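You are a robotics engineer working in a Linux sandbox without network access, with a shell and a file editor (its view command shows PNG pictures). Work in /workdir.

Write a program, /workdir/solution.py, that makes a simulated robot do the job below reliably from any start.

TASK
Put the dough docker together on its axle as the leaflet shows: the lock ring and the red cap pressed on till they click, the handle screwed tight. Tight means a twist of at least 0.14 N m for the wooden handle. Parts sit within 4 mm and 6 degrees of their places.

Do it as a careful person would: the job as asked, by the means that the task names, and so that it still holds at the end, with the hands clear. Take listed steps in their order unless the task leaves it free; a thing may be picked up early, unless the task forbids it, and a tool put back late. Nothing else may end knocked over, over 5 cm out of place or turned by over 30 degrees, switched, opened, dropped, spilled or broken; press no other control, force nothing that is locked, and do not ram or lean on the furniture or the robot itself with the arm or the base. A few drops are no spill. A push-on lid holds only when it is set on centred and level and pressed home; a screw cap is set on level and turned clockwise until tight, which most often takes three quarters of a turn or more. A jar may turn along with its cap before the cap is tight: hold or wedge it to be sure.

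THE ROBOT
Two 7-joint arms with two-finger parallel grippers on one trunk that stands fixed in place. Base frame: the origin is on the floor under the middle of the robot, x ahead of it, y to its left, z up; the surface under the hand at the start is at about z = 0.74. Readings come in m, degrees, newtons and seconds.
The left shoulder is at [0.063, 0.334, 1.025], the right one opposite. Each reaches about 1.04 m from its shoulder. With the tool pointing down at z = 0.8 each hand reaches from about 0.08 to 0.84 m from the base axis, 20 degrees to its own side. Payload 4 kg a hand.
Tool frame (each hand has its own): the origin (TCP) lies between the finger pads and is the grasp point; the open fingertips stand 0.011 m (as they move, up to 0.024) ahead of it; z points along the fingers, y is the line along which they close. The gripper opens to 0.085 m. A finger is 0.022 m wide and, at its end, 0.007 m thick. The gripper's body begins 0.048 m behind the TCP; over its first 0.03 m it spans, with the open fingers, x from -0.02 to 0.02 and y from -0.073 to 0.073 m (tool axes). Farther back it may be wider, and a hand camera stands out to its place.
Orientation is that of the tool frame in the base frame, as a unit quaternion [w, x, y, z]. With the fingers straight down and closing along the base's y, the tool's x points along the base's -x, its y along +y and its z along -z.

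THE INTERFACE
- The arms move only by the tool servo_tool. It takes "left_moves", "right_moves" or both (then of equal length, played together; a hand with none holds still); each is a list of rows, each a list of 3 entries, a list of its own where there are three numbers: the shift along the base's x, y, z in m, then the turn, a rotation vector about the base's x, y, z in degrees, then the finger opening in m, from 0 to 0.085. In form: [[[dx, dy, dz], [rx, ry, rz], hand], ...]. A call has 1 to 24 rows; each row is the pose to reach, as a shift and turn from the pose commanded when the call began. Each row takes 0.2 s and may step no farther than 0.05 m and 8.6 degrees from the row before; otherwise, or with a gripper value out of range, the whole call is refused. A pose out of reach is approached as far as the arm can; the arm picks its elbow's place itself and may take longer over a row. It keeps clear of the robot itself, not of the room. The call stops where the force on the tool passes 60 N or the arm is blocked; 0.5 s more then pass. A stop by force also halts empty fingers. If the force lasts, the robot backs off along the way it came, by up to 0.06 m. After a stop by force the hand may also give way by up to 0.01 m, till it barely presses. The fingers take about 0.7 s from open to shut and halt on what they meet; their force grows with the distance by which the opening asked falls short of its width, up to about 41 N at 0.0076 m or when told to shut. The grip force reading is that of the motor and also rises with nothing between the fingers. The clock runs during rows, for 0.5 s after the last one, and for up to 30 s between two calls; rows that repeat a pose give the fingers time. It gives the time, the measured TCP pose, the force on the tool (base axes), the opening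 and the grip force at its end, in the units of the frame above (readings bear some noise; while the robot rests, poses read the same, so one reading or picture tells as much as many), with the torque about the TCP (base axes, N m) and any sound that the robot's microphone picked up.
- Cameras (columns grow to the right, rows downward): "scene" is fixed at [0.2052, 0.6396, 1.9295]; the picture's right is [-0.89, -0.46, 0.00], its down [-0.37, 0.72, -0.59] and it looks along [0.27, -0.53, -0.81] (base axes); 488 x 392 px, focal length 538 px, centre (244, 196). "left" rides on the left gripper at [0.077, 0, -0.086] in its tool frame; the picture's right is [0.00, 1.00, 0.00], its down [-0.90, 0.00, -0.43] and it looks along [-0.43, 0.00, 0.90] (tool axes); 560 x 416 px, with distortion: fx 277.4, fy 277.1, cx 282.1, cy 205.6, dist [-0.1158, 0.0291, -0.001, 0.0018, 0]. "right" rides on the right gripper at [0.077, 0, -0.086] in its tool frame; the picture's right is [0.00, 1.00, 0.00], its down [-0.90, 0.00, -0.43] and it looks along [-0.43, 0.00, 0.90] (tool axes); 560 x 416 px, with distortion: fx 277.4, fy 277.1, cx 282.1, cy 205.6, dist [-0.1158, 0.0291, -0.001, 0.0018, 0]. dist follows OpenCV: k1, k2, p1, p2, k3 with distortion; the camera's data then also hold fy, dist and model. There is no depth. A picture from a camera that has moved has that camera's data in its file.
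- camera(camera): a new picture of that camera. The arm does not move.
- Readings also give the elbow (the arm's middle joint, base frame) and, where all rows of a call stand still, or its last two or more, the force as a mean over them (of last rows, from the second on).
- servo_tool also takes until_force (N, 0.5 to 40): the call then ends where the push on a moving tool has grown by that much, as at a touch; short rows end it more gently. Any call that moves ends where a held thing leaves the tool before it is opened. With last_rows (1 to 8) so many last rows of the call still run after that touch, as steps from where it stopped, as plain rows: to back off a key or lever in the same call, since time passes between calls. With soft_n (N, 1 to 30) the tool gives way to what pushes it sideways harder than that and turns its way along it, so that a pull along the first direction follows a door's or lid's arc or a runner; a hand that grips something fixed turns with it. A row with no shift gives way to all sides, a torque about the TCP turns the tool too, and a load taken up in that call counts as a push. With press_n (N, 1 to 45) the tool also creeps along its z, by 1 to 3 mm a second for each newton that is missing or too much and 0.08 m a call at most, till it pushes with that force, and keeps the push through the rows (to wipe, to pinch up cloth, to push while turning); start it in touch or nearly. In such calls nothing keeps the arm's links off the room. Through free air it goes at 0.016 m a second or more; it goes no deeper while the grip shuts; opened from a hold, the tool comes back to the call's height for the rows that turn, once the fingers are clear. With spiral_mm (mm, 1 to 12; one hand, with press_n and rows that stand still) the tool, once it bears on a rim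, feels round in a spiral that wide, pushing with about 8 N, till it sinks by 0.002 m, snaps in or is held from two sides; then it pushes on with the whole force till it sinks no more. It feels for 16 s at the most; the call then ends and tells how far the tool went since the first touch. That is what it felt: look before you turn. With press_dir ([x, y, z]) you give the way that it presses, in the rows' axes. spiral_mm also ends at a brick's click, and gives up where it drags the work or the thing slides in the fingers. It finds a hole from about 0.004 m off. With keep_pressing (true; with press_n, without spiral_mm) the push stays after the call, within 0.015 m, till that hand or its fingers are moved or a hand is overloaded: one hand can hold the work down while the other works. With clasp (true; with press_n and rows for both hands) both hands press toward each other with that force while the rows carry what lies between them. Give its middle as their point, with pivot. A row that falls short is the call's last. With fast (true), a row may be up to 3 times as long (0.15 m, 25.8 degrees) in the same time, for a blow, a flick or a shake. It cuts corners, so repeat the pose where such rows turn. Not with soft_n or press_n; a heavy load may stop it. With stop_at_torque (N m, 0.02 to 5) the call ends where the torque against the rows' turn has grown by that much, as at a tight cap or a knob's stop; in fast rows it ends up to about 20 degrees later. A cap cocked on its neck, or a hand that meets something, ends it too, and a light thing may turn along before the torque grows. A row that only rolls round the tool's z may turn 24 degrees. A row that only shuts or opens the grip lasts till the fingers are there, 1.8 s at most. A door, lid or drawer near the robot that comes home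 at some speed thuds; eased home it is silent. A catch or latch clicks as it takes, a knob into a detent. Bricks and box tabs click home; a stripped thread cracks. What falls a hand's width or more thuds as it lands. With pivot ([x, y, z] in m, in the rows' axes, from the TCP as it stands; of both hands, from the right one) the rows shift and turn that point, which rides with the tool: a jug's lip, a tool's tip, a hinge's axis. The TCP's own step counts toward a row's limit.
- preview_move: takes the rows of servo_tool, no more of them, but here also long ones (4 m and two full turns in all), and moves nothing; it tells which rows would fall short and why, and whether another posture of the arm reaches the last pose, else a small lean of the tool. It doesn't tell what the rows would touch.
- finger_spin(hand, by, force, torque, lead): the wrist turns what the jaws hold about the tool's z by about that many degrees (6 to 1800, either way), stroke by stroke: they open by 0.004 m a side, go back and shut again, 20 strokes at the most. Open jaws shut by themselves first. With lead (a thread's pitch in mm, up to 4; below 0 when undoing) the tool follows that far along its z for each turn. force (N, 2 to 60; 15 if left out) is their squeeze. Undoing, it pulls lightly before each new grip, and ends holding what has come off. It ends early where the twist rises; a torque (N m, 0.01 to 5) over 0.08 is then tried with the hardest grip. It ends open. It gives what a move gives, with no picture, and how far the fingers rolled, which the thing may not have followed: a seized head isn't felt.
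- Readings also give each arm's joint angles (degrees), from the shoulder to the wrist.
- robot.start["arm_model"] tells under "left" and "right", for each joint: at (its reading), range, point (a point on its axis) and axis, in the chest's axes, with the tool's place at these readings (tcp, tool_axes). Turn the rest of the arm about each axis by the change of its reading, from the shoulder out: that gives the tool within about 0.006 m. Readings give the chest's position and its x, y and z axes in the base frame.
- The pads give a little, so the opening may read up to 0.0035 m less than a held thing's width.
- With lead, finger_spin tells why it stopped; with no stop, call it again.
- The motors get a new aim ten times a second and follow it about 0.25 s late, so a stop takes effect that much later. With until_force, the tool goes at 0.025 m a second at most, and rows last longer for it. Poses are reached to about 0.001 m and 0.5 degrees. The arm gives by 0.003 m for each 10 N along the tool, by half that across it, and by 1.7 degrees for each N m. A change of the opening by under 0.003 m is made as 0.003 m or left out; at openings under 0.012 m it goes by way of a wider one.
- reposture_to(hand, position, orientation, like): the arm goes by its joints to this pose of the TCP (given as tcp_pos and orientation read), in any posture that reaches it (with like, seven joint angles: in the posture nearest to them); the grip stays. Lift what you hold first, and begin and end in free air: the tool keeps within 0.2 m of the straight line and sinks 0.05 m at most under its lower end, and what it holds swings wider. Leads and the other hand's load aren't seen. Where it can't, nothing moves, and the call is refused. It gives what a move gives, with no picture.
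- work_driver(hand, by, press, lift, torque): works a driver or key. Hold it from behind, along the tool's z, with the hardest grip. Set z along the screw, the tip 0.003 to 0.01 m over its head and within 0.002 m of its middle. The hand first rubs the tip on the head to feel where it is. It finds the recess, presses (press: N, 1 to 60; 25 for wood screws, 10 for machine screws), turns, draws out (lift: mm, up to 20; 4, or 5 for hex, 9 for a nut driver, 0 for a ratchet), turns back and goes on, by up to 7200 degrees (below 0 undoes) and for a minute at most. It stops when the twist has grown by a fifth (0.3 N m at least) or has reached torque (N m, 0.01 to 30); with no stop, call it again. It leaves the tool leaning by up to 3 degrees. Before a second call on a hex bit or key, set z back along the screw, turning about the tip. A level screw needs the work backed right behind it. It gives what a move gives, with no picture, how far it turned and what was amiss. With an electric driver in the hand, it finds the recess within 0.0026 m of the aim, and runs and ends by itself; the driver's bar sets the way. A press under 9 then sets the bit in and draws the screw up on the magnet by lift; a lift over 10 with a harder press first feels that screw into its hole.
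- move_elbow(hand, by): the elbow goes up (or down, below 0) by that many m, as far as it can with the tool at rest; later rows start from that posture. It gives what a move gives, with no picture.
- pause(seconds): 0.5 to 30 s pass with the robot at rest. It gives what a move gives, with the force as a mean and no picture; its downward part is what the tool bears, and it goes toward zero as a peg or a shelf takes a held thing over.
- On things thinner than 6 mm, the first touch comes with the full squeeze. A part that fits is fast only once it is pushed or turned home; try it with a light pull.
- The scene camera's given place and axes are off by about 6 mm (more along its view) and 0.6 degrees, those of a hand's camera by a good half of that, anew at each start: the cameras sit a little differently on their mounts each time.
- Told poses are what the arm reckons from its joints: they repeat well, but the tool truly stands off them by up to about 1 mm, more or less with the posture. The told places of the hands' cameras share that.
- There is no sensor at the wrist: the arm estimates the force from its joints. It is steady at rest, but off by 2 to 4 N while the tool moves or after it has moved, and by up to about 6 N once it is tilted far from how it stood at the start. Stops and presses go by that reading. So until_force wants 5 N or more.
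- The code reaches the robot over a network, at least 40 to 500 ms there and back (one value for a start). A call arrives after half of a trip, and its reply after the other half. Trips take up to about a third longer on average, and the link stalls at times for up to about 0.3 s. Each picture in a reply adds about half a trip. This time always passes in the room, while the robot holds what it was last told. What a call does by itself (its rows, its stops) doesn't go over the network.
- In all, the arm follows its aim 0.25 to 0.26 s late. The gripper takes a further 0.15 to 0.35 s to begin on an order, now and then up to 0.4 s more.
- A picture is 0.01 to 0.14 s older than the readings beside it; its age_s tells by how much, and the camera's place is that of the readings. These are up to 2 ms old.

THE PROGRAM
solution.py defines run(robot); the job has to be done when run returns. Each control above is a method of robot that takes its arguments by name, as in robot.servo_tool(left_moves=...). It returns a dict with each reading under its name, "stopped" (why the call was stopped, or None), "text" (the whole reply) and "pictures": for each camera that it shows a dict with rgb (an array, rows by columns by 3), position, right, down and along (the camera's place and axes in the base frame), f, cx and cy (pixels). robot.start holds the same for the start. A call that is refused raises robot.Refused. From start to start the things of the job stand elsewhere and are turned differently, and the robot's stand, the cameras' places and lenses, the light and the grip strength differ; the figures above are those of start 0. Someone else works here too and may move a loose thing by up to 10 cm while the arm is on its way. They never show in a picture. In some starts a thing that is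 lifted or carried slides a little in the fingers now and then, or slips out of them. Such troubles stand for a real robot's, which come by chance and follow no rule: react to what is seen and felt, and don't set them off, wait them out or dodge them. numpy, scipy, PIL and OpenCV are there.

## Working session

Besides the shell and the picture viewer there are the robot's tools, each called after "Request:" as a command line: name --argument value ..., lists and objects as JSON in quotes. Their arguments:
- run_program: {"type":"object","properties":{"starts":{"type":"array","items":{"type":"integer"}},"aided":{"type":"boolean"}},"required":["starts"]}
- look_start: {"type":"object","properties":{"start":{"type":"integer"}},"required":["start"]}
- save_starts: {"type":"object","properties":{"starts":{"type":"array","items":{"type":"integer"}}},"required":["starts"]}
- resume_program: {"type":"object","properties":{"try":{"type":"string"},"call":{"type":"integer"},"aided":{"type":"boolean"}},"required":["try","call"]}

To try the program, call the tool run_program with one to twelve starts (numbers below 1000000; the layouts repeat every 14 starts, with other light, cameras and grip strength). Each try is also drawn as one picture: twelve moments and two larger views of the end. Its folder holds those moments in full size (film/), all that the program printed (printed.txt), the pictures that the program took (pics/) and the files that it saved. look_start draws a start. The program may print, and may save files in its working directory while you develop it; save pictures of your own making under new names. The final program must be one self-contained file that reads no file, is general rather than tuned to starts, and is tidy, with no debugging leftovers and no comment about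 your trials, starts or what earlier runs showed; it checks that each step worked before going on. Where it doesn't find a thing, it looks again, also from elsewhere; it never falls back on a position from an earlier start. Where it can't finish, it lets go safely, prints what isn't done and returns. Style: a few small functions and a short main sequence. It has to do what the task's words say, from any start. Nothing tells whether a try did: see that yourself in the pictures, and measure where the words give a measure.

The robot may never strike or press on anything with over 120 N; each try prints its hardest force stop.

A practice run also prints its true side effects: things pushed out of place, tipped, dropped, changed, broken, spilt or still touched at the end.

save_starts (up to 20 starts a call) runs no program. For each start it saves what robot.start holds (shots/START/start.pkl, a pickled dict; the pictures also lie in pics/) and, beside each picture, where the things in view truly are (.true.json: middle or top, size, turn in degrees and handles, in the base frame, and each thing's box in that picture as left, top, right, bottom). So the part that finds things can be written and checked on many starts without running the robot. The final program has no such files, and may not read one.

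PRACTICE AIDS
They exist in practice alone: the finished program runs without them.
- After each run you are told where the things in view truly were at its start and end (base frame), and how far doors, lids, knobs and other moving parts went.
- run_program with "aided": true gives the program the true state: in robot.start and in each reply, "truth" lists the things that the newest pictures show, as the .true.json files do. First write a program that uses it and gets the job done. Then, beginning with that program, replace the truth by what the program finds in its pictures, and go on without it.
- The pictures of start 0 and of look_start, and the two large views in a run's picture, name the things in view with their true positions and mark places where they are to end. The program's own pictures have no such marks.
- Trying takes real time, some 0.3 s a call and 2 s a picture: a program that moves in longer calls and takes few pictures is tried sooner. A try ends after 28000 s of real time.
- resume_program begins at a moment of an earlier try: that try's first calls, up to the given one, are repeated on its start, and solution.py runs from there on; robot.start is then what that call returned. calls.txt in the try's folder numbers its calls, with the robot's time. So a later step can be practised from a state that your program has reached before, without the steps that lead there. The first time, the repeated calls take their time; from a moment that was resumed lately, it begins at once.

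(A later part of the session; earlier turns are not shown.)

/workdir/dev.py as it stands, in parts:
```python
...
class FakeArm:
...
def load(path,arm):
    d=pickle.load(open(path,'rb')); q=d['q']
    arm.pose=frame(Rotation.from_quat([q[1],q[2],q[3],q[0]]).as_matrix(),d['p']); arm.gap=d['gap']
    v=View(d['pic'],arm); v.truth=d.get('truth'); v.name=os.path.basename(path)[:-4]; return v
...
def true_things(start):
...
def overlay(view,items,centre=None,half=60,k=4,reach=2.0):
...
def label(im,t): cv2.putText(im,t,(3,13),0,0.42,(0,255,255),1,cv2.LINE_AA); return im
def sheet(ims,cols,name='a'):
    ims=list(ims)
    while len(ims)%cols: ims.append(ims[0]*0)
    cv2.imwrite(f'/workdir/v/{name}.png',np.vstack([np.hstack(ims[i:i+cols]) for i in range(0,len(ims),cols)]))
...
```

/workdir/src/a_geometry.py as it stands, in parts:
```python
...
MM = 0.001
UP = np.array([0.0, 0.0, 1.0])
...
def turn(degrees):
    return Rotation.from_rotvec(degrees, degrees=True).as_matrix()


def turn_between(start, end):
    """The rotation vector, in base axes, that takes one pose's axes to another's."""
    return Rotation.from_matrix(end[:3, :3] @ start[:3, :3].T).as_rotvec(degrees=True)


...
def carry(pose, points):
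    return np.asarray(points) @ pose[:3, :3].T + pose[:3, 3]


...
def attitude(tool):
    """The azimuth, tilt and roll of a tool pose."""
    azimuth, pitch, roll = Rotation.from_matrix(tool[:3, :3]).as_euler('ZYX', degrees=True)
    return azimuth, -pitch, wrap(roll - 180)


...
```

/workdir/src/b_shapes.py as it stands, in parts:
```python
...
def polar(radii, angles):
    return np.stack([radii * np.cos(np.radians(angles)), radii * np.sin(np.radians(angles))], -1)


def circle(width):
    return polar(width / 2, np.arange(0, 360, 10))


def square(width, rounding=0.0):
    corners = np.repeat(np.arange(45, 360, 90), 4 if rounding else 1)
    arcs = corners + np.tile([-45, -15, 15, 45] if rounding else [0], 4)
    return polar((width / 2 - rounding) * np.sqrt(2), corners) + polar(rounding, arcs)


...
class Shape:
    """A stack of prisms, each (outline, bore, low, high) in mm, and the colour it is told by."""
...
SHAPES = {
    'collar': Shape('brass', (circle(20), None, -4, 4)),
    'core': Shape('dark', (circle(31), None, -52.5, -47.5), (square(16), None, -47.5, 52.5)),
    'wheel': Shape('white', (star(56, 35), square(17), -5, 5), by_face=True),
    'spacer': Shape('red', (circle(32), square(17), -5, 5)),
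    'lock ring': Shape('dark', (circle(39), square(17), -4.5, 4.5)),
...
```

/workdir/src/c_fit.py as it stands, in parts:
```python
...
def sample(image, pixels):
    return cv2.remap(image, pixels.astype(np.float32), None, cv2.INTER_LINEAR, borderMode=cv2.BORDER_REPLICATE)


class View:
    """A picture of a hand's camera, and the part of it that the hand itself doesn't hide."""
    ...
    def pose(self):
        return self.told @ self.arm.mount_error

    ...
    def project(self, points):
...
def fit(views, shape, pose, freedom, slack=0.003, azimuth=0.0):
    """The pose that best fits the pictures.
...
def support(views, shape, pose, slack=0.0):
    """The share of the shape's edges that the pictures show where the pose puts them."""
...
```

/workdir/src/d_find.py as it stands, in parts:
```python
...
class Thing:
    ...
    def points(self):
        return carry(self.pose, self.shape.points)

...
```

```bash
cd /workdir && cat src/g_job.py src/h_mount.py; cat x1.py hooks.py build.py
```

```text
# ---------------------------------------------------------------- looking and fetching

# Where the left hand looks over the table from (x, y, z, azimuth, tilt); the right one mirrors it.
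LOOKOUTS = ((0.58, 0.32, 1.08, 0, 20), (0.60, 0.16, 1.04, -65, 25), (0.58, 0.05, 1.08, 0, 20),
            (0.56, 0.10, 1.06, 55, 25), (0.42, 0.15, 1.02, -10, 35))
SHIFTS = ((0, 0, 0), (-0.08, 0.04, -0.02), (-0.03, -0.05, 0.02))


class Workplace:
    """The two arms, and what is known of the board, the loose parts and the parts on the axle."""

    def __init__(self, robot):
        self.arms = [Arm(robot, 'left'), Arm(robot, 'right')]
        self.board = self.bench = self.axle = None
        self.loose, self.stack = [], []

    def relief(self, without=None, finished=False):
        """All that stands on the table; with `finished`, as if the docker were complete."""
        if self.board is None:
            return Relief()
        relief = Relief(self.bench.heights.copy())
        relief.add(laid_out(self.board, circle(0.012)), TIP_Z)
        for thing in self.loose + self.stack:
            if thing is not without:
                relief.add(thing.points)
        if finished:
            relief.add(laid_out(self.board, circle(0.060)), POST_Z)
            relief.add(laid_out(self.board, circle(0.036)), STEPS[-1][1] + 0.01)
        return relief

    def wanted(self, kind):
        return NEEDED[kind] - sum(thing.kind == kind for thing in self.stack)

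    def travel(self, arm, goal):
        path = route(arm, arm.aim, goal, self.relief(), arm.opening, arm.load)
        if path is None:
            raise Setback('no clear way for the hand')
        if not arm.follow(path):
            raise Setback(arm.reply['stopped'] or 'the arm fell short')

    def go(self, arm, goal):
        """Moves a hand to a pose, after the other one has gone out of its way."""
        for other in self.arms:
            if other is not arm and other.distance_to(other.home) > 0.01:
                self.travel(other, other.home)
        self.travel(arm, goal)

    def look(self, arm):
        """A picture for finding loose parts: what the block and the axle cover is left out."""
        view = arm.look()
        if self.board is not None:
            view.hide(carry(self.board, box_points(np.array([(-0.032, -0.032, 0), (0.032, 0.032, 0.05)]), 1)))
            view.hide(np.vstack([np.r_[self.board[:2, 3], z] + 0.004 * np.r_[np.eye(3), -np.eye(3)] for z in (BLOCK_Z, TIP_Z)]))
            for thing in self.stack:
                view.hide(thing.points)
        return view

    def look_from(self, arm, tools):
        """Pictures from those of the poses that are in reach and clear."""
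        relief, hand = self.relief().grown(0.02), np.vstack(hand_points(WIDEST))
        views = []
        for tool in tools:
            tool = arm.climb(tool, tool[2, 3] + max(0, 0.025 - relief.headroom(carry(tool, hand))))[-1]
            if arm.reaches(tool) and relief.headroom(carry(tool, hand)) > 0.02:
                self.go(arm, tool)
                views.append(self.look(arm))
        return views

    def survey(self, shift=(0, 0, 0)):
        return [view for arm in self.arms for view in self.look_from(arm, [
            frame(tool_axes(azimuth * arm.side, tilt), np.add((x, y * arm.side, z), shift))
            for x, y, z, azimuth, tilt in LOOKOUTS])]

    def note(self, found, kept=()):
        """Takes newly found parts, and as many of those known before as are still wanted."""
        known = [old for old in kept if not any(old.overlaps(new) for new in found)]
        ranked = sorted(found + known, key=lambda thing: -thing.quality)
        self.loose = [thing for kind in NEEDED for thing in [t for t in ranked if t.kind == kind][:self.wanted(kind)]]
        log('loose', [(t.kind, t.pose[:3, 3].round(3).tolist(), round(lean(t.pose)), round(t.quality, 2)) for t in found if t in self.loose])  #D

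    def missing(self):
        return [kind for kind in NEEDED if sum(thing.kind == kind for thing in self.loose) < self.wanted(kind)]

    def look_everywhere(self, shift=(0, 0, 0)):
        self.note(search(self.survey(shift), self.board, [kind for kind in NEEDED if self.wanted(kind)]))

    def look_around(self, at, kinds):
        """Looks at a place from three sides and notes the parts of these kinds around it."""
        arm = min(self.arms, key=lambda arm: np.linalg.norm(at - arm.shoulder))
        outward, tools = bearing(at - arm.shoulder), []
        for swivel, back in ((-35, 0.11), (0, 0.04), (35, 0.11)):
            tool = frame(tool_axes(outward + swivel, 25), (*(at - back * heading(outward + swivel))[:2], 0.80))
            tools.append(arm.climb(tool, 0.88)[-1])
        found = search(self.look_from(arm, tools), self.board, kinds, around=at)
        self.note(found, self.loose)

    def begin(self):
        """Brings the arms into posture, and finds the cameras' errors, the board and the parts."""
        for arm in self.arms:
            arm.move(frame(arm.aim[:3, :3], arm.home[:3, 3] + 0.04 * UP))
            arm.unfold()
        views = []
        for shift in SHIFTS:
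            views += self.survey(shift)
            calibrate(views)
            self.board = find_board(views)
            if self.board is not None:
                self.bench, self.axle = bench_relief(self.board), upright((*self.board[:2, 3], TIP_Z))
                return self.note(search(views, self.board, NEEDED))
        raise Setback('the axle was not found')

    def plan_direct(self, thing, finished=False):
        """A grasp from which the part can go straight onto the axle."""
        options = (g for g in grasps(self.arms, thing, self.relief(thing, finished)) if fit_to_mount(g, thing, self.board))
        return next((g for g in itertools.islice(options, 12) if self.allows(g.arm, g.tool)), None)

    def plan_relay(self, thing):
        """A grasp, and a pose to put the part down: upright if that can be done, else nearer to hand."""
        relief = self.relief(thing)
        places, grown = free_places(self.board, relief, thing.pose[:3, 3]), relief.grown(0.008)
        options = list(itertools.islice(grasps(self.arms, thing, relief), 400))
        for stand_up in (True, False):
            pairs = ((g, tool) for g in options for tool in itertools.islice(put_downs(g, thing, places, grown, stand_up), 2))
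            for grasp, grasp.put_down in itertools.islice(pairs, 12):
                if self.allows(grasp.arm, grasp.tool, grasp.put_down):
                    return grasp
        return None

    def allows(self, arm, *tools):
        """Whether the arm's joints allow a visit to these poses."""
        poses = [arm.aim]
        for tool in tools:
            above = arm.climb(tool, tool[2, 3] + 0.06)[-1]
            poses += arm.swing(poses[-1], above)[::-6][::-1] + [tool, above]
        return arm.can_follow(poses[1:25])

    def confirm(self, thing, grasp):
        """Looks at a part from just above its grasp, and corrects its place."""
        arm = grasp.arm
        arm.opening = grasp.opening
        self.go(arm, arm.climb(grasp.tool, grasp.tool[2, 3] + 0.07)[-1])
        view = self.look(arm)
        poses = [thing.pose] + [thing.pose @ frame(turn([180, 0, 0]), -0.007 * UP)] * (thing.kind == 'handle' and lean(thing.pose) > 45)
        fits = [fit([view], thing.shape, pose, LEVEL, 0.004) for pose in poses]
        pose = max(fits, key=lambda pose: support([view], thing.shape, pose))
        log('confirm', thing.kind, (pose[:3, 3] - thing.pose[:3, 3]) * 1000, turn_between(thing.pose, pose).round(1), [round(support([view], thing.shape, p), 2) for p in fits])  #D
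        keep(view, 'hover', [(thing.kind, pose)])  #D
        if support([view], thing.shape, pose) < 0.4:
            self.lose(thing)
            raise Setback(f'the {thing.kind} is not where it was')
        thing.pose = pose

    def lose(self, thing):
        if thing in self.loose:
            self.loose.remove(thing)
        self.lost = thing

    def pick(self, thing, grasp):
        arm, above = grasp.arm, 0.05 if thing.kind in TALL else 0.03
        arm.opening = grasp.opening
        self.go(arm, nudged(grasp.tool, above * UP))
        if not arm.lower(above):
            log('touched', (arm.pose[2, 3] - grasp.tool[2, 3]) * 1000)  #D
            if arm.pose[2, 3] > grasp.tool[2, 3] + 0.002:
                self.lose(thing)
                raise Setback(f'the fingers met something over the {thing.kind}')
            arm.rise(0.001)
        grasp.in_hand = np.linalg.inv(arm.pose) @ thing.pose
        arm.grip(grasp.width - 0.012)
        say(arm, 'picked ' + thing.kind)  #D
        self.lose(thing)
        if abs(arm.gap - grasp.width) > 0.0045:
            arm.grip(grasp.opening)
            raise Setback(f'the fingers missed the {thing.kind}')
        grasp.in_hand[1, 3] = 0
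        arm.load = carry(grasp.in_hand, thing.shape.points[::5])

    def relay(self, thing, grasp):
        """Takes a part up and puts it down where and how it is easier to take."""
        arm = grasp.arm
        self.pick(thing, grasp)
        self.go(arm, nudged(grasp.put_down, 0.015 * UP))
        arm.lower(0.0155)
        placed = Thing(thing.kind, arm.pose @ grasp.in_hand, 0)
        say(arm, 'put down')  #D
        arm.load = None
        arm.grip(grasp.width + 0.02)
        self.loose.append(placed)
        arm.follow(arm.climb(arm.aim, arm.aim[2, 3] + 0.05))
        self.look_around(placed.pose[:3, 3], [thing.kind])


# ---------------------------------------------------------------- mounting

SQUARE_HOLED = ('wheel', 'spacer', 'lock ring')
HELD = (0.003, 0.0005, 0.00005, 0.02, 0.1, 10)


def over_axle(arm, kind, in_hand, target, bottom):
    """The tool pose that holds a part on the target's axis, its square in line, its lower face at a height."""
    at = np.r_[target[:2, 3], bottom + SHAPES[kind].height / 2]
    tool = holding_upright(arm, in_hand, at, 0)
    if kind in SQUARE_HOLED:
        tool = holding_upright(arm, in_hand, at, wrap(bearing(target[:, 0]) - bearing((tool @ in_hand)[:, 0]), 90))
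    return tool


def sight(place, grasp, kind):
    """Holds a part just short of the axle, and measures it and what it goes onto in one picture."""
    arm, shape = grasp.arm, SHAPES[kind]
    name, z = ('post', POST_Z) if kind in SQUARE_HOLED else ('tip', TIP_Z)
    tool = over_axle(arm, kind, grasp.in_hand, place.axle, TIP_Z + 0.015)
    azimuth = attitude(tool)[0]
    place.go(arm, nudged(tool, -(shape.radius + 0.024) * heading(azimuth)))
    view = arm.look()
    guess = arm.pose @ grasp.in_hand
    held = fit([view], shape, guess, HELD, 0.003, azimuth)
    free = fit([view], shape, held, (0.003, 0.001, 0.003, 0.02, 5, 10), 0.002, azimuth)  #D
    view.hide(carry(held, shape.points))
    target = settle([view], name, frame(place.axle[:3, :3], (*place.axle[:2, 3], z)), LEVEL, 0.003)
    view.mask_hand()
    log('sight', kind, 'held', (turn(-azimuth * UP) @ (held[:3, 3] - guess[:3, 3]) * 1000).round(1), turn_between(guess, held).round(1), round(support([view], shape, held), 2), 'free', (turn(-azimuth * UP) @ (free[:3, 3] - guess[:3, 3]) * 1000).round(1), (turn(-azimuth * UP) @ turn_between(guess, free)).round(1), round(support([view], shape, free), 2), 'target', target.pose[:2, 3].round(4), round(bearing(target.pose[:, 0]), 1), round(target.quality, 2))  #D
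    keep(view, 'sight', [(kind, held), (name, target.pose)])  #D
    grasp.in_hand = np.linalg.inv(arm.pose) @ held
    place.axle = target.pose


def bottom_of(grasp, kind):
    return (grasp.arm.pose @ grasp.in_hand)[2, 3] - SHAPES[kind].height / 2


def thread(place, grasp, kind, seat):
    """Lowers a held part onto the axle, till it is well past the point where it could catch."""
    arm, entry = grasp.arm, POST_Z if kind in SQUARE_HOLED else TIP_Z
    for attempt in range(6):
        sight(place, grasp, kind)
        arm.move(over_axle(arm, kind, grasp.in_hand, place.axle, TIP_Z + 0.008))
        arm.lower(TIP_Z + 0.008 - max(seat, entry - 0.03))
        say(arm, f'  try {attempt} bottom {bottom_of(grasp, kind):.4f} off {(((arm.pose @ grasp.in_hand)[:2, 3] - place.axle[:2, 3]) * 1000).round(1)}')  #D
        if bottom_of(grasp, kind) < entry - 0.005:
            return
        arm.rise(TIP_Z + 0.02 - bottom_of(grasp, kind))
    raise Setback(f'the {kind} would not go on')


def run(robot):
    place = Workplace(Counting(robot)); t0=time.time()
    place.begin(); log('begun', time.time()-t0); checkpoint(place,'begun')
    for i,(kind, seat) in enumerate(STEPS[:11]):
        for k in range(3):
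            things = sorted([t for t in place.loose if t.kind == kind], key=lambda t: apart(t.pose, place.board))
            thing, grasp = next(((t, g) for t in things for g in [place.plan_direct(t)] if g), (things[0], None))
            if grasp: break
            grasp = place.plan_relay(thing); place.confirm(thing, grasp); place.relay(thing, place.plan_relay(thing))
        place.confirm(thing, grasp); grasp = place.plan_direct(thing); place.pick(thing, grasp)
        arm = grasp.arm
        thread(place, grasp, kind, seat)
        arm.lower(bottom_of(grasp, kind) - max(seat, 0.895 if kind != 'core' else 0)); say(arm, f'  low {bottom_of(grasp, kind):.4f}')
        arm.load = None; arm.grip(grasp.width + 0.014)
        pose = arm.pose @ grasp.in_hand
        place.stack.append(Thing(kind, upright((*place.axle[:2, 3], seat + SHAPES[kind].height / 2), bearing(pose[:, 0])), 1))
        if kind == 'core': place.axle = place.stack[-1].pose
        arm.rise(1.0 - arm.aim[2, 3])
        az = attitude(arm.aim)[0]
        arm.move(nudged(arm.aim, -0.07 * heading(az))); v = arm.look(); keep(v, 'after', [(kind, place.stack[-1].pose)])
        truth(); log('done', kind, round(time.time()-t0))
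    checkpoint(place,'stack')
# ---- dev hooks
import pickle, time
np.set_printoptions(precision=4, suppress=True, linewidth=250)
DEV = dict(n=0, calls=0, last=None, truth={})
def log(*a): print(f"[{DEV['calls']}]", *a)
def say(arm, t=''):
    r = arm.reply; n = arm.name
    extra = {k: v for k, v in r.items() if not k.startswith(('left', 'right', 'chest', 'stopped')) and k not in ('t', 'text', 'truth', 'pictures', 'arm_model')}
    log(t, n[0], 't', r['t'], 'z %.4f' % arm.pose[2, 3], 'err', ((arm.pose - arm.aim)[:3, 3] * 1000).round(1), 'att', np.round(attitude(arm.pose)), 'F', r[n + '_force'], 'M', r[n + '_moment'], 'Mz %.2f' % (arm.pose[:3, 2] @ r[n + '_moment']), 'gap', arm.gap, 'q', np.round(r[n + '_joint angles']).astype(int).tolist(), (r['stopped'] or '')[:70], extra or '')
def keep(view, tag, items=()):
    DEV['n'] += 1
    pickle.dump(dict(pic=view.lens, tool=view.tool, gap=view.gap, err=view.arm.mount_error, hand=view.arm.name, items=items, clear=np.packbits(view.clear)), open(f"{DEV['calls']:04d}_{tag}.pkl", 'wb'))
class Counting:
    def __init__(s, robot): s.r = robot
    def __getattr__(s, k):
        f = getattr(s.r, k)
        if k in ('start', 'Refused'): return f
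        def call(**kw):
            DEV['calls'] += 1; DEV['last'] = r = f(**kw)
            if 'fall short' in r.get('text', '') : log('preview:', r['text'][:160].replace('\n', ' '))
            return r
        return call
def truth(*names):
    for t in (DEV['last'] or {}).get('truth', []):
        if t['name'] in names or (not names and t['centre'][2] > 0.82): log('   truth', t['name'], t['centre'], t['yaw'], t['tilt'], t['foot_top_z'])
def checkpoint(place, name, **more):
    st = dict(board=place.board, axle=place.axle, loose=[(t.kind, t.pose, t.quality) for t in place.loose], stack=[(t.kind, t.pose, t.quality) for t in place.stack], arms=[(a.aim, a.opening, a.load, a.mount_error) for a in place.arms], calls=DEV['calls'], **more)
    pickle.dump(st, open(f'cp_{name}.pkl', 'wb')); log('checkpoint', name)
def restore(place, st):
    place.board, place.axle = st['board'], st['axle']; place.bench = bench_relief(place.board); DEV['calls'] = st['calls']
    place.loose, place.stack = [[Thing(*t) for t in st[k]] for k in ('loose', 'stack')]
    for a, v in zip(place.arms, st['arms']): a.aim, a.opening, a.load, a.mount_error = v
    return st
import glob,sys,pickle,base64,re
# build.py final | build.py exp.py [checkpoint.pkl]
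src=''.join(open(f).read() for f in sorted(glob.glob('/workdir/src/*.py')))
if sys.argv[1]=='final':
    src=''.join(l for l in src.splitlines(True) if not l.rstrip().endswith('#D'))
    src=src.rstrip()+'\n'
else:
    src+='\n'+open('hooks.py').read()
    if len(sys.argv)>2:
        b=open(sys.argv[2],'rb').read(); print('resume at call',pickle.loads(b)['calls'])
        src+=f'import base64\nSTATE=pickle.loads(base64.b64decode({base64.b64encode(b)!r}))\n'
    src+=open(sys.argv[1]).read()
compile(src,'solution.py','exec'); open('solution.py','w').write(src); print(len(src.splitlines()),'lines')
```

```bash
cd /workdir && ls runs/010_start1 && cut -c1-330 runs/010_start1/printed.txt | grep -v truth | head -80; cat dev.py mont.py
```

```text
0050_hover.pkl
0056_sight.pkl
0063_after.pkl
0066_hover.pkl
0072_sight.pkl
0079_after.pkl
0084_hover.pkl
0090_sight.pkl
0097_after.pkl
0101_hover.pkl
0108_sight.pkl
0115_after.pkl
0119_hover.pkl
calls.txt
cp_begun.pkl
film
film.png
pics
printed.txt
solution.py
[47] loose [('wheel', [0.712, 0.156, 0.757], 0, np.float64(0.96)), ('wheel', [0.616, 0.199, 0.757], 0, np.float64(0.96)), ('wheel', [0.613, 0.088, 0.757], 0, np.float64(0.96)), ('wheel', [0.759, 0.263, 0.757], 0, np.float64(0.94)), ('wheel', [0.727, -0.004, 0.757], 0, np.float64(0.93)), ('cap', [0.515, -0.102, 0.76], 0, np.float
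[47] begun 114.91645812988281
[47] checkpoint begun
[50] confirm collar [-0.1624 -0.4387  0.0009] [-0.   0.   3.3] [np.float64(0.95)]
[54] picked collar r t 154.6 z 0.7803 err [ 0.1 -0.1  0.1] att [14. 22. -0.] F [1.7, -1.1, 1.1] M [0.4, 0.36, 0.08] Mz 0.10 gap 0.02 q [14, 36, -2, 127, -25, -5, 24]  
[56] sight collar held [-0.8  0.5 -0. ] [-0.   0.  -0.1] 0.8 free [-1.4  0.6 -1.9] [-0.   1.7 -0.1] 0.9 target [ 0.6379 -0.0663] 60.0 0.67
[58]   try 0 bottom 0.9306 off [-0.  -0.1] r t 161.2 z 0.9585 err [-0.  -0.  -0.4] att [24. 22. -0.] F [2.1, -1.3, 2.9] M [0.33, 0.75, 0.45] Mz -0.19 gap 0.02 q [37, 34, 21, 82, -17, 45, 13]  
[59]   low 0.8953 r t 163.5 z 0.9232 err [ 0.6 -0.3 -0.2] att [24. 22. -0.] F [1.2, -0.2, 1.2] M [0.09, 0.4, 0.15] Mz -0.05 gap 0.02 q [36, 36, 19, 85, -18, 39, 14]  
[63] done collar 162
[66] confirm core [ 0.4345 -1.0428  0.0081] [ 0.  -0.  -2.3] [np.float64(0.52)]
[70] picked core r t 177.5 z 0.8478 err [ 0.3 -0.3 -0.1] att [43. 22. -0.] F [1.2, -1.4, 1.7] M [0.32, 0.39, 0.3] Mz -0.09 gap 0.016 q [6, 48, 6, 76, -28, 43, 59]  
[72] sight core held [0.1 0.8 0. ] [-0.   0.   0.2] 0.55 free [0.3 1.2 0.9] [0.  0.2 0.9] 0.56 target [ 0.6372 -0.0669] 120.0 0.7
[74]   try 0 bottom 0.9301 off [-0.2 -0.3] r t 186.1 z 1.0260 err [-0.2 -0.4 -0.9] att [25. 22.  0.] F [0.9, -2.0, 1.9] M [0.43, 0.37, 0.3] Mz -0.07 gap 0.016 q [35, 30, 18, 75, -13, 54, 9]  
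[75]   low 0.8358 r t 190.8 z 0.9317 err [ 0.4 -0.1 -0.1] att [24. 22.  0.] F [2.1, -0.5, 1.3] M [0.33, 0.52, 0.39] Mz -0.17 gap 0.016 q [34, 35, 15, 85, -15, 40, 12]  
[79] done core 209
[84] confirm wheel [-0.5946 -0.9319 -0.0201] [-0. -0. -0.] [np.float64(0.93)]
[88] picked wheel l t 213.4 z 0.7759 err [-0.  -0.2 -0.1] att [-12.  22.  -0.] F [1.1, -1.3, 0.5] M [0.23, 0.27, -0.04] Mz 0.10 gap 0.0544 q [49, 68, 50, 62, -54, 48, 12]  
[90] sight wheel held [ 1.1  0.  -0. ] [ 0.   0.  -0.1] 0.63 free [-0.3 -0.  -3.4] [-0.   0.9 -0.1] 0.7 target [ 0.6367 -0.0671] 24.9 0.73
[92]   try 0 bottom 0.9097 off [-0.  -0.3] l t 222.8 z 0.9336 err [ 0.  -0.3 -0.3] att [-20.  22.  -0.] F [0.2, 0.7, -1.2] M [-0.07, 0.05, -0.03] Mz -0.00 gap 0.0544 q [62, 52, 55, 67, -45, 58, 10]  
[93]   low 0.8949 l t 224.1 z 0.9188 err [ 0.4  0.3 -0.3] att [-20.  22.  -0.] F [0.8, 0.0, -0.6] M [-0.01, 0.06, 0.04] Mz -0.05 gap 0.0544 q [62, 53, 54, 69, -46, 56, 11]  
[97] done wheel 251
[101] confirm spacer [-0.6497 -0.4149 -0.008 ] [-0.   0.  -0.7] [np.float64(0.79)]
[105] picked spacer r t 246.8 z 0.7796 err [ 0.7 -0.3  0.1] att [11. 22.  0.] F [2.7, -0.2, 3.3] M [0.21, 0.49, 0.1] Mz 0.02 gap 0.0317 q [17, 46, 13, 98, -34, 17, 32]  
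[108] sight spacer held [-1.   0.5 -0. ] [ 0.  -0.   0.5] 0.85 free [-1.6  0.6 -2.2] [0.  0.4 0.8] 0.97 target [ 0.6374 -0.067 ] 24.8 0.96
[110]   try 0 bottom 0.9097 off [-0.   0.2] r t 257.2 z 0.9367 err [-0.   0.2 -0.3] att [54. 22.  0.] F [2.0, -2.4, 1.7] M [0.39, 0.35, 0.31] Mz -0.10 gap 0.0317 q [25, 37, 12, 79, -28, 50, 53]  
[111]   low 0.8947 r t 258.5 z 0.9217 err [-0.4 -0.6 -0.6] att [55. 22.  0.] F [1.9, -2.3, 3.2] M [0.26, 0.56, 0.43] Mz -0.17 gap 0.0317 q [24, 38, 11, 80, -28, 48, 54]  
[115] done spacer 293
[119] confirm wheel [ 0.0364  0.6155 -0.0128] [-0.  -0.   0.1] [np.float64(0.93)]
[123] picked wheel l t 277.7 z 0.7760 err [-0.1 -0.1  0. ] att [-25.  22.   0.] F [0.1, -0.3, -0.6] M [0.14, 0.04, 0.02] Mz 0.02 gap 0.056 q [173, -56, 134, 99, 77, 34, -57]  
Traceback (most recent call last):
  File "solution.py", line 1150, in run
    thread(place, grasp, kind, seat)
    ~~~~~~^^^^^^^^^^^^^^^^^^^^^^^^^^
  File "solution.py", line 1095, in thread
    sight(place, grasp, kind)
    ~~~~~^^^^^^^^^^^^^^^^^^^^
  File "solution.py", line 1073, in sight
    place.go(arm, nudged(tool, -(shape.radius + 0.024) * heading(azimuth)))
    ~~~~~~~~^^^^^^^^^^^^^^^^^^^^^^^^^^^^^^^^^^^^^^^^^^^^^^^^^^^^^^^^^^^^^^^
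  File "solution.py", line 905, in go
    self.travel(arm, goal)
    ~~~~~~~~~~~^^^^^^^^^^^
  File "solution.py", line 898, in travel
    raise Setback(arm.reply['stopped'] or 'the arm fell short')
<run_path>.Setback: the arm fell short
import glob,pickle,json,os,sys,time
import numpy as np
SRC=''.join(open(f).read() for f in sorted(glob.glob('/workdir/src/*.py')))
exec(compile(SRC,'SRC','exec'))
np.set_printoptions(precision=4,suppress=True,linewidth=200)
class FakeArm:
    def __init__(s,name): s.name=name; s.mount_error=np.eye(4)
def load(path,arm):
    d=pickle.load(open(path,'rb')); q=d['q']
    arm.pose=frame(Rotation.from_quat([q[1],q[2],q[3],q[0]]).as_matrix(),d['p']); arm.gap=d['gap']
    v=View(d['pic'],arm); v.truth=d.get('truth'); v.name=os.path.basename(path)[:-4]; return v
NAMES={'brass collar':'collar','square core':'core','spiked wheel':'wheel','spacer ring':'spacer','lock ring':'lock ring','wooden handle':'handle','handle cap':'cap','docker axle':'axle'}
def true_things(start):
    T={}
    for s in (start%14,start%14+14):
      for f in glob.glob(f'/workdir/shots/{s}/pics/*.true.json'):
        for t in json.load(open(f))['things']:
            if t['name'] in NAMES: T[(NAMES[t['name']],tuple(t['centre']))]=t
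    if not any(k[0]=='axle' for k in T):
        c,y={10:([0.682,0.091,0.856],-87),12:([0.677,-0.153,0.856],-99)}[start%14]; T[('axle',tuple(c))]=dict(centre=c,yaw=y,tilt=0)
    return [(k[0],t) for k,t in T.items()]
def true_pose(kind,t):
    if kind=='handle' and t['tilt']>80: return frame(turn(t['yaw']*UP)@turn([0,90,0]),t['centre'])
    return upright(t['centre'],t['yaw'])
def overlay(view,items,centre=None,half=60,k=4,reach=2.0):
    c=view.project(items[0][1][:3,3] if centre is None else centre); o=np.rint(c-half).astype(int)
    M=np.array([[k,0,-k*o[0]],[0,k,-k*o[1]]],float)
    im=cv2.warpAffine(view.lens['rgb'][...,::-1].copy(),M,(2*half*k,2*half*k),flags=cv2.INTER_CUBIC)
    m=cv2.warpAffine(view.clear,M,(2*half*k,2*half*k)); cs,_=cv2.findContours(m,cv2.RETR_LIST,cv2.CHAIN_APPROX_NONE); cv2.drawContours(im,cs,-1,(255,128,0),1)
    for shape,pose in items:
        P,cr,off,cl=match_edges(view,shape,pose,reach)
        for p,f,w in zip(view.project(P),off,cl):
            good=w*np.exp(-(f/1.3)**2)>0.4
            cv2.circle(im,tuple(np.rint((p-o)*k*4).astype(int)),4,(0,255,0) if good else (255,0,255),-1,cv2.LINE_AA,2)
    return im
def label(im,t): cv2.putText(im,t,(3,13),0,0.42,(0,255,255),1,cv2.LINE_AA); return im
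def sheet(ims,cols,name='a'):
    ims=list(ims)
    while len(ims)%cols: ims.append(ims[0]*0)
    cv2.imwrite(f'/workdir/v/{name}.png',np.vstack([np.hstack(ims[i:i+cols]) for i in range(0,len(ims),cols)]))
DATA=sorted(glob.glob('/workdir/runs/00[679]_start*'),key=lambda d:int(d.split('start')[1]))
import pickle,cv2,sys,numpy as np
# mont.py out dir scale cols crop(x0,y0,x1,y1|all) names...
out,dr,k,cols,crop=sys.argv[1:6]; k=float(k); cols=int(cols); ims=[]
for n in sys.argv[6:]:
    if n.endswith('.png'): im=cv2.imread(f'{dr}/{n}')
    else: im=pickle.load(open(f'{dr}/{n}.pkl','rb'))['pic']['rgb'][...,::-1].copy()
    if crop!='all':
        x0,y0,x1,y1=map(int,crop.split(',')); im=im[y0:y1,x0:x1]
    im=cv2.resize(im,None,fx=k,fy=k,interpolation=cv2.INTER_CUBIC)
    cv2.putText(im,n,(3,14),0,0.5,(0,255,255),1); ims.append(im)
while len(ims)%cols: ims.append(ims[0]*0)
cv2.imwrite(f'v/{out}.png',np.vstack([np.hstack(ims[i:i+cols]) for i in range(0,len(ims),cols)]))
```

View /workdir/start0/pics/000_scene.png

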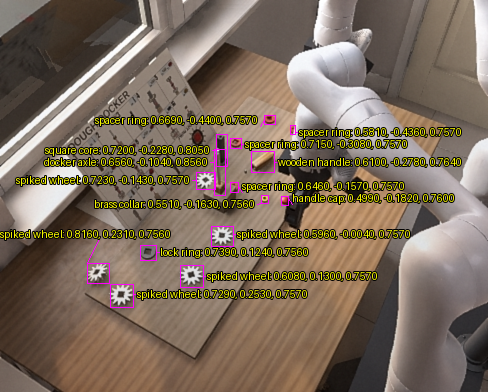

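```bash
cd /workdir && tail -32 runs/010_start1/calls.txt | cut -c1-260; python3 -c "
import pickle
s=pickle.load(open('shots/1/start.pkl','rb'))
for h in ('left','right'):
  m=s['arm_model'][h]
  for k,v in m.items():
    if k=='joints':
      for j in v: print(h,j)
    else: print(h,k,v)
"; cat kin.py
```

```text
93 224.1 s servo_tool
94 225.4 s servo_tool
95 226.9 s servo_tool
96 228.1 s servo_tool
97 228.3 s camera
98 232.3 s preview_move
99 236.5 s servo_tool
100 240.4 s servo_tool
101 240.7 s camera
102 241.8 s preview_move
103 243.4 s servo_tool
104 245.5 s servo_tool
105 246.8 s servo_tool
106 251.7 s servo_tool
107 252.6 s servo_tool
108 252.8 s camera
109 254.1 s servo_tool
110 257.2 s servo_tool
111 258.5 s servo_tool
112 259.8 s servo_tool
113 261.0 s servo_tool
114 262.2 s servo_tool
115 262.4 s camera
116 263.5 s preview_move
117 267.0 s servo_tool
118 271.2 s servo_tool
119 271.5 s camera
120 272.5 s preview_move
121 274.1 s servo_tool
122 276.2 s servo_tool
123 277.7 s servo_tool
124 282.5 s servo_tool
left at [15.02, 19.88, -22.58, 70.76, 7.42, 90.85, 143.73]
left range [[-175.0, 175.0], [-126.0, 126.0], [-175.0, 175.0], [2.0, 145.0], [-175.0, 175.0], [-117.0, 117.0], [-175.0, 175.0]]
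left point [[0.06, 0.33, -0.1284], [0.0614, 0.3352, 0.0], [0.1321, 0.3228, 0.1978], [0.1975, 0.2992, 0.3965], [0.3618, 0.1708, 0.4001], [0.4471, 0.108, 0.4016], [0.4466, 0.1078, 0.2341]]
left axis [[0.0, 0.0, -1.0], [0.2591, 0.9658, 0.0], [0.3285, -0.0881, 0.9404], [0.588, 0.7982, -0.1306], [0.8061, -0.5916, 0.0134], [0.5917, 0.8062, -0.0015], [-0.002, -0.0004, -1.0]]
left slides [False, False, False, False, False, False, False]
left tcp [0.4463, 0.1077, 0.0921]
left tool_axes [[-1.0, 0.0001, 0.002], [0.0001, 1.0, -0.0004], [-0.002, -0.0004, -1.0]]
right at [-25.13, 31.08, -62.67, 83.46, 27.68, 82.02, 142.06]
right range [[-175.0, 175.0], [-126.0, 126.0], [-175.0, 175.0], [2.0, 145.0], [-175.0, 175.0], [-117.0, 117.0], [-175.0, 175.0]]
right point [[0.06, -0.33, -0.1284], [0.0577, -0.3349, 0.0], [0.1533, -0.3868, 0.1802], [0.2485, -0.4282, 0.3633], [0.4083, -0.2967, 0.3375], [0.491, -0.2321, 0.3229], [0.4912, -0.2321, 0.1554]]
right axis [[0.0, 0.0, 1.0], [0.4247, 0.9054, 0.0], [-0.4673, 0.2192, -0.8565], [-0.4939, 0.7388, 0.4586], [-0.7817, -0.6082, 0.1379], [-0.6143, 0.7891, -0.0016], [-0.0018, 0.0007, 1.0]]
right slides [False, False, False, False, False, False, False]
right tcp [0.4914, -0.2322, 0.0134]
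right tool_axes [[-1.0, 0.0007, -0.0018], [0.0007, 1.0, -0.0007], [0.0018, -0.0007, -1.0]]
from lib0 import *
d=pickle.load(open('shots/0/start.pkl','rb'))
for h in ['left','right']:
    m=d['arm_model'][h]
    P=np.array(m['point']);A=np.array(m['axis'])
    def fk(q):
        R=Rot.identity();t=np.zeros(3);pts=[]
        for i in range(7):
            pts.append(R.apply(P[i])+t)
            Ri=Rot.from_rotvec(A[i]/np.linalg.norm(A[i])*np.radians(q[i]-m['at'][i]))
            t=t+R.apply(P[i]-Ri.apply(P[i])); R=R*Ri
        return R.apply(m['tcp'])+t, R.as_matrix()@np.array(m['tool_axes']).T, np.array(pts)
    for q in ([0]*7,[0,60,0,2,0,90,0]):
        p,R,pts=fk(q); print(h,q,p.round(4),'\n',R.round(2),'\n',pts.round(4), np.linalg.norm(pts[5]-pts[1]))
```

```bash
cd /workdir && cat > ov.py <<'EOF'
# ov.py dir out cols half k names... : overlays of kept views
from dev import *
def kept(path):
    d=pickle.load(open(path,'rb')); a=FakeArm(d['hand']); a.pose,a.gap,a.mount_error=d['tool'],d['gap'],d['err']
    v=View(d['pic'],a); v.items=d['items']; v.name=os.path.basename(path)[:-4]; return v
if __name__=='__main__':
    dr,out,cols,half,k=sys.argv[1:6]; ims=[]
    for pat in sys.argv[6:]:
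        for f in sorted(glob.glob(f'{dr}/*{pat}*.pkl')):
            v=kept(f); items=[(SHAPES[k_],p) for k_,p in v.items]
            c=np.mean([p[:3,3] for _,p in items],0) if items else v.pose[:3,3]+0.1*v.pose[:3,2]
            ims.append(label(overlay(v,items,c,int(half),int(k)),v.name+' '+' '.join('%.2f'%support([v],s,p) for s,p in items)))
    sheet(ims,int(cols),out)
EOF
python3 ov.py runs/010_start1 a 4 100 2 sight after; for s in 0 1 2 3 4 5 6 7 8 9 10 11 12 13; do python3 - <<EOF
from dev import *
t=[t for k,t in true_things($s) if k=='axle'][0]; c=np.array(t['centre']); print($s,c,t['yaw'],[round(float(np.hypot(c[0]-.06,c[1]-y)),3) for y in (.33,-.33)])
EOF
done
```

```text
0 [ 0.656 -0.104  0.856] -93.0 [0.737, 0.637]
1 [ 0.639 -0.065  0.856] -92.0 [0.701, 0.637]
2 [0.688 0.079 0.856] -86.0 [0.676, 0.749]
3 [0.686 0.069 0.856] -82.0 [0.678, 0.742]
4 [0.655 0.005 0.856] -89.0 [0.678, 0.683]
5 [ 0.661 -0.105  0.856] -89.0 [0.742, 0.642]
6 [ 0.673 -0.084  0.856] -93.0 [0.74, 0.661]
7 [ 0.673 -0.069  0.856] -90.0 [0.731, 0.666]
8 [0.636 0.035 0.856] -90.0 [0.647, 0.682]
9 [ 0.655 -0.1    0.856] -94.0 [0.734, 0.638]
10 [0.682 0.091 0.856] -87 [0.666, 0.751]
11 [ 0.676 -0.037  0.856] -84.0 [0.717, 0.682]
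12 [ 0.677 -0.153  0.856] -99 [0.784, 0.642]
13 [ 0.638 -0.107  0.856] -90.0 [0.725, 0.62]
```

View /workdir/v/a.png

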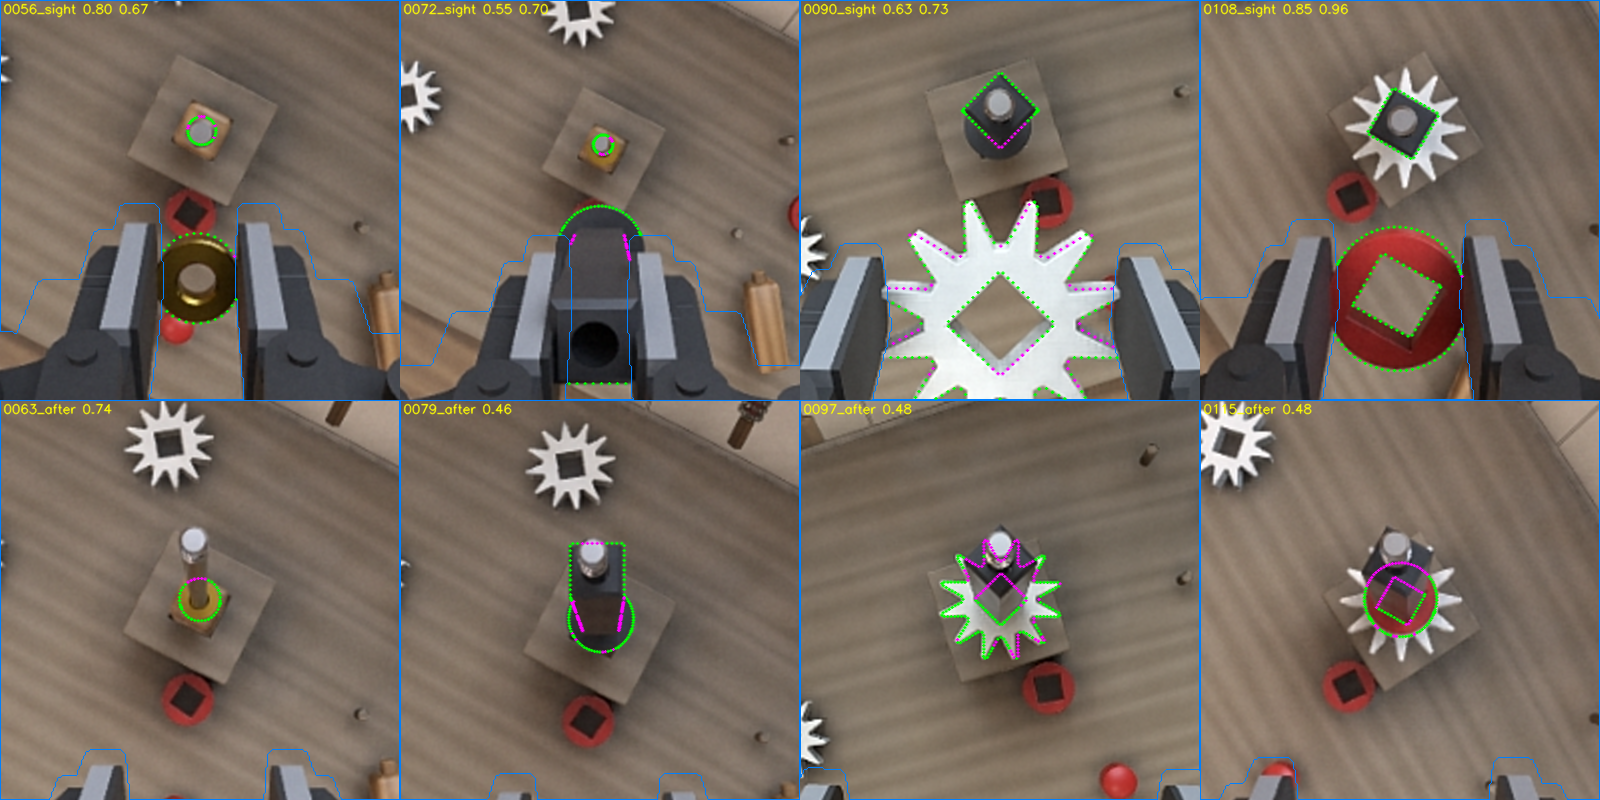

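```bash
cd /workdir && cat > tw.py <<'EOF'
from ov import *
v=kept('runs/010_start1/0090_sight.pkl'); pose=v.items[0][1]
# rectified top face
z=0.005; k=12
g=np.moveaxis(np.mgrid[-32:32:1/k,-32:32:1/k],0,-1)*MM
def rect(pose):
    P=carry(pose,np.dstack([g,np.full(g.shape[:2],z)]))
    return sample(v.lens['rgb'],v.project(P))[...,::-1].copy()
def mk(w,root,a,b,hole):
    angles=(np.arange(0,360,30)[:,None]+[-a,-b,b,a]).ravel()
    return Shape('white',(polar(np.tile([root,w,w,root],12)/2,angles),square(hole),-5,5),by_face=True)
best=[]
for root in (35,36,37,38):
  for a in (8,9,10,11.5):
    for b in (1.5,2.2):
      for hole in (16.5,17):
        s=mk(56,root,a,b,hole); p=fit([v],s,pose,(0.003,0.001,0.003,0.02,5,10),0.002,attitude(v.tool)[0])
        best.append((round(support([v],s,p),3),root,a,b,hole,((p[:3,3]-pose[:3,3])*1000).round(1).tolist()))
for b in sorted(best)[::-1][:8]: print(b)
_,root,a,b,hole,_=max(best); s=mk(56,root,a,b,hole); p=fit([v],s,pose,(0.003,0.001,0.003,0.02,5,10),0.002,attitude(v.tool)[0])
im=rect(p)
for q in s.points[s.points[:,2]>0.0049]: cv2.circle(im,(int((q[1]/MM+32)*k),int((q[0]/MM+32)*k)),2,(0,0,255),-1)
cv2.imwrite('v/a.png',im)
EOF
python3 tw.py
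```

```text
(np.float64(0.727), 35, 10, 2.2, 17, [-1.2, 0.4, -3.1])
(np.float64(0.72), 35, 10, 1.5, 17, [-0.9, 0.3, -1.9])
(np.float64(0.705), 35, 10, 2.2, 16.5, [-0.8, 0.3, -2.1])
(np.float64(0.703), 35, 11.5, 1.5, 17, [-1.3, 0.4, -3.4])
(np.float64(0.703), 35, 10, 1.5, 16.5, [-0.5, 0.2, -1.0])
(np.float64(0.699), 35, 9, 2.2, 17, [-0.9, 0.3, -2.0])
(np.float64(0.69), 36, 10, 2.2, 17, [-1.3, 0.4, -3.8])
(np.float64(0.688), 35, 9, 2.2, 16.5, [-0.5, 0.2, -1.1])
```

View /workdir/v/a.png

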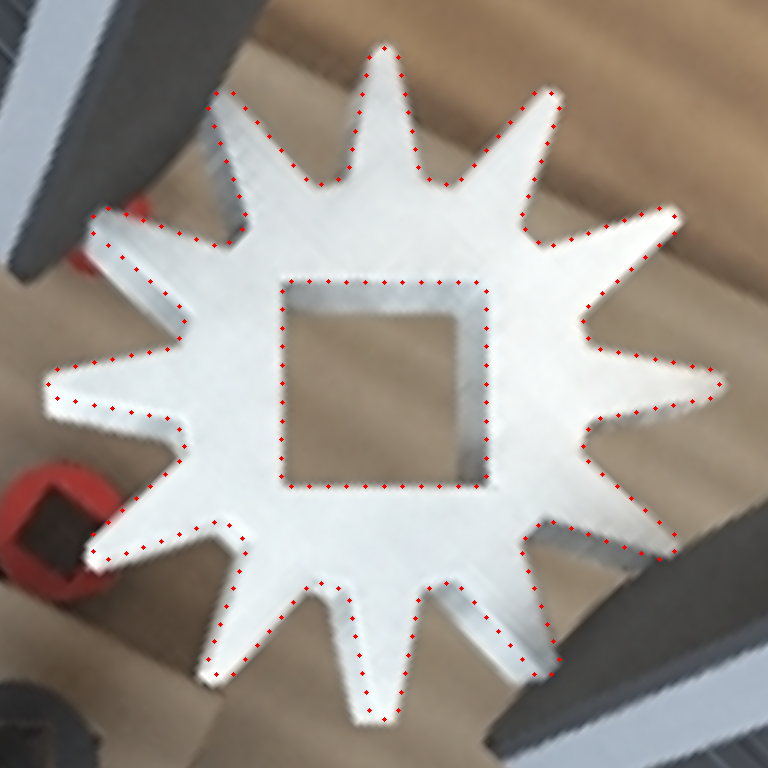

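```bash
cd /workdir && cat > tw.py <<'EOF'
from ov import *
v=kept('runs/010_start1/0090_sight.pkl'); pose=v.items[0][1]; az=attitude(v.tool)[0]
def mk(w,root,a,b,hole,bf):
    angles=(np.arange(0,360,30)[:,None]+[-a,-b,b,a]).ravel()
    return Shape('white',(polar(np.tile([root,w,w,root],12)/2,angles),square(hole),-5,5),by_face=bf)
best=[]
for root in (34,35,36):
  for a in (10,11):
    for b in (1.8,2.4):
      for hole in (16.6,17):
        s=mk(56,root,a,b,hole,False); p=fit([v],s,pose,(0.003,0.001,0.003,0.02,5,10),0.002,az)
        best.append((round(support([v],s,p),3),root,a,b,hole,(turn(-az*UP)@(p[:3,3]-pose[:3,3])*1000).round(1).tolist(),(turn(-az*UP)@turn_between(pose,p)).round(1).tolist()))
for b in sorted(best)[::-1][:10]: print(b)
EOF
python3 tw.py
```

```text
(np.float64(0.881), 34, 11, 1.8, 17, [-1.0, -0.0, -2.2], [0.0, 1.2, 0.0])
(np.float64(0.873), 34, 11, 1.8, 16.6, [-1.0, -0.0, -2.0], [0.0, 2.1, -0.0])
(np.float64(0.871), 35, 10, 1.8, 17, [-1.1, -0.0, -2.2], [0.0, 0.9, 0.0])
(np.float64(0.87), 34, 10, 1.8, 17, [-0.9, 0.0, -1.6], [0.0, 0.5, 0.0])
(np.float64(0.861), 35, 11, 1.8, 17, [-1.3, -0.0, -3.1], [-0.0, 1.8, 0.0])
(np.float64(0.861), 35, 10, 1.8, 16.6, [-1.0, -0.0, -2.1], [0.0, 1.7, 0.0])
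(np.float64(0.857), 34, 10, 1.8, 16.6, [-0.9, 0.0, -1.4], [0.0, 1.3, -0.0])
(np.float64(0.853), 35, 11, 1.8, 16.6, [-1.2, -0.0, -2.8], [0.0, 2.7, 0.0])
(np.float64(0.837), 35, 10, 2.4, 17, [-1.4, -0.0, -3.2], [0.0, 1.9, 0.0])
(np.float64(0.833), 35, 10, 2.4, 16.6, [-1.3, -0.0, -3.0], [0.0, 2.8, 0.0])
```

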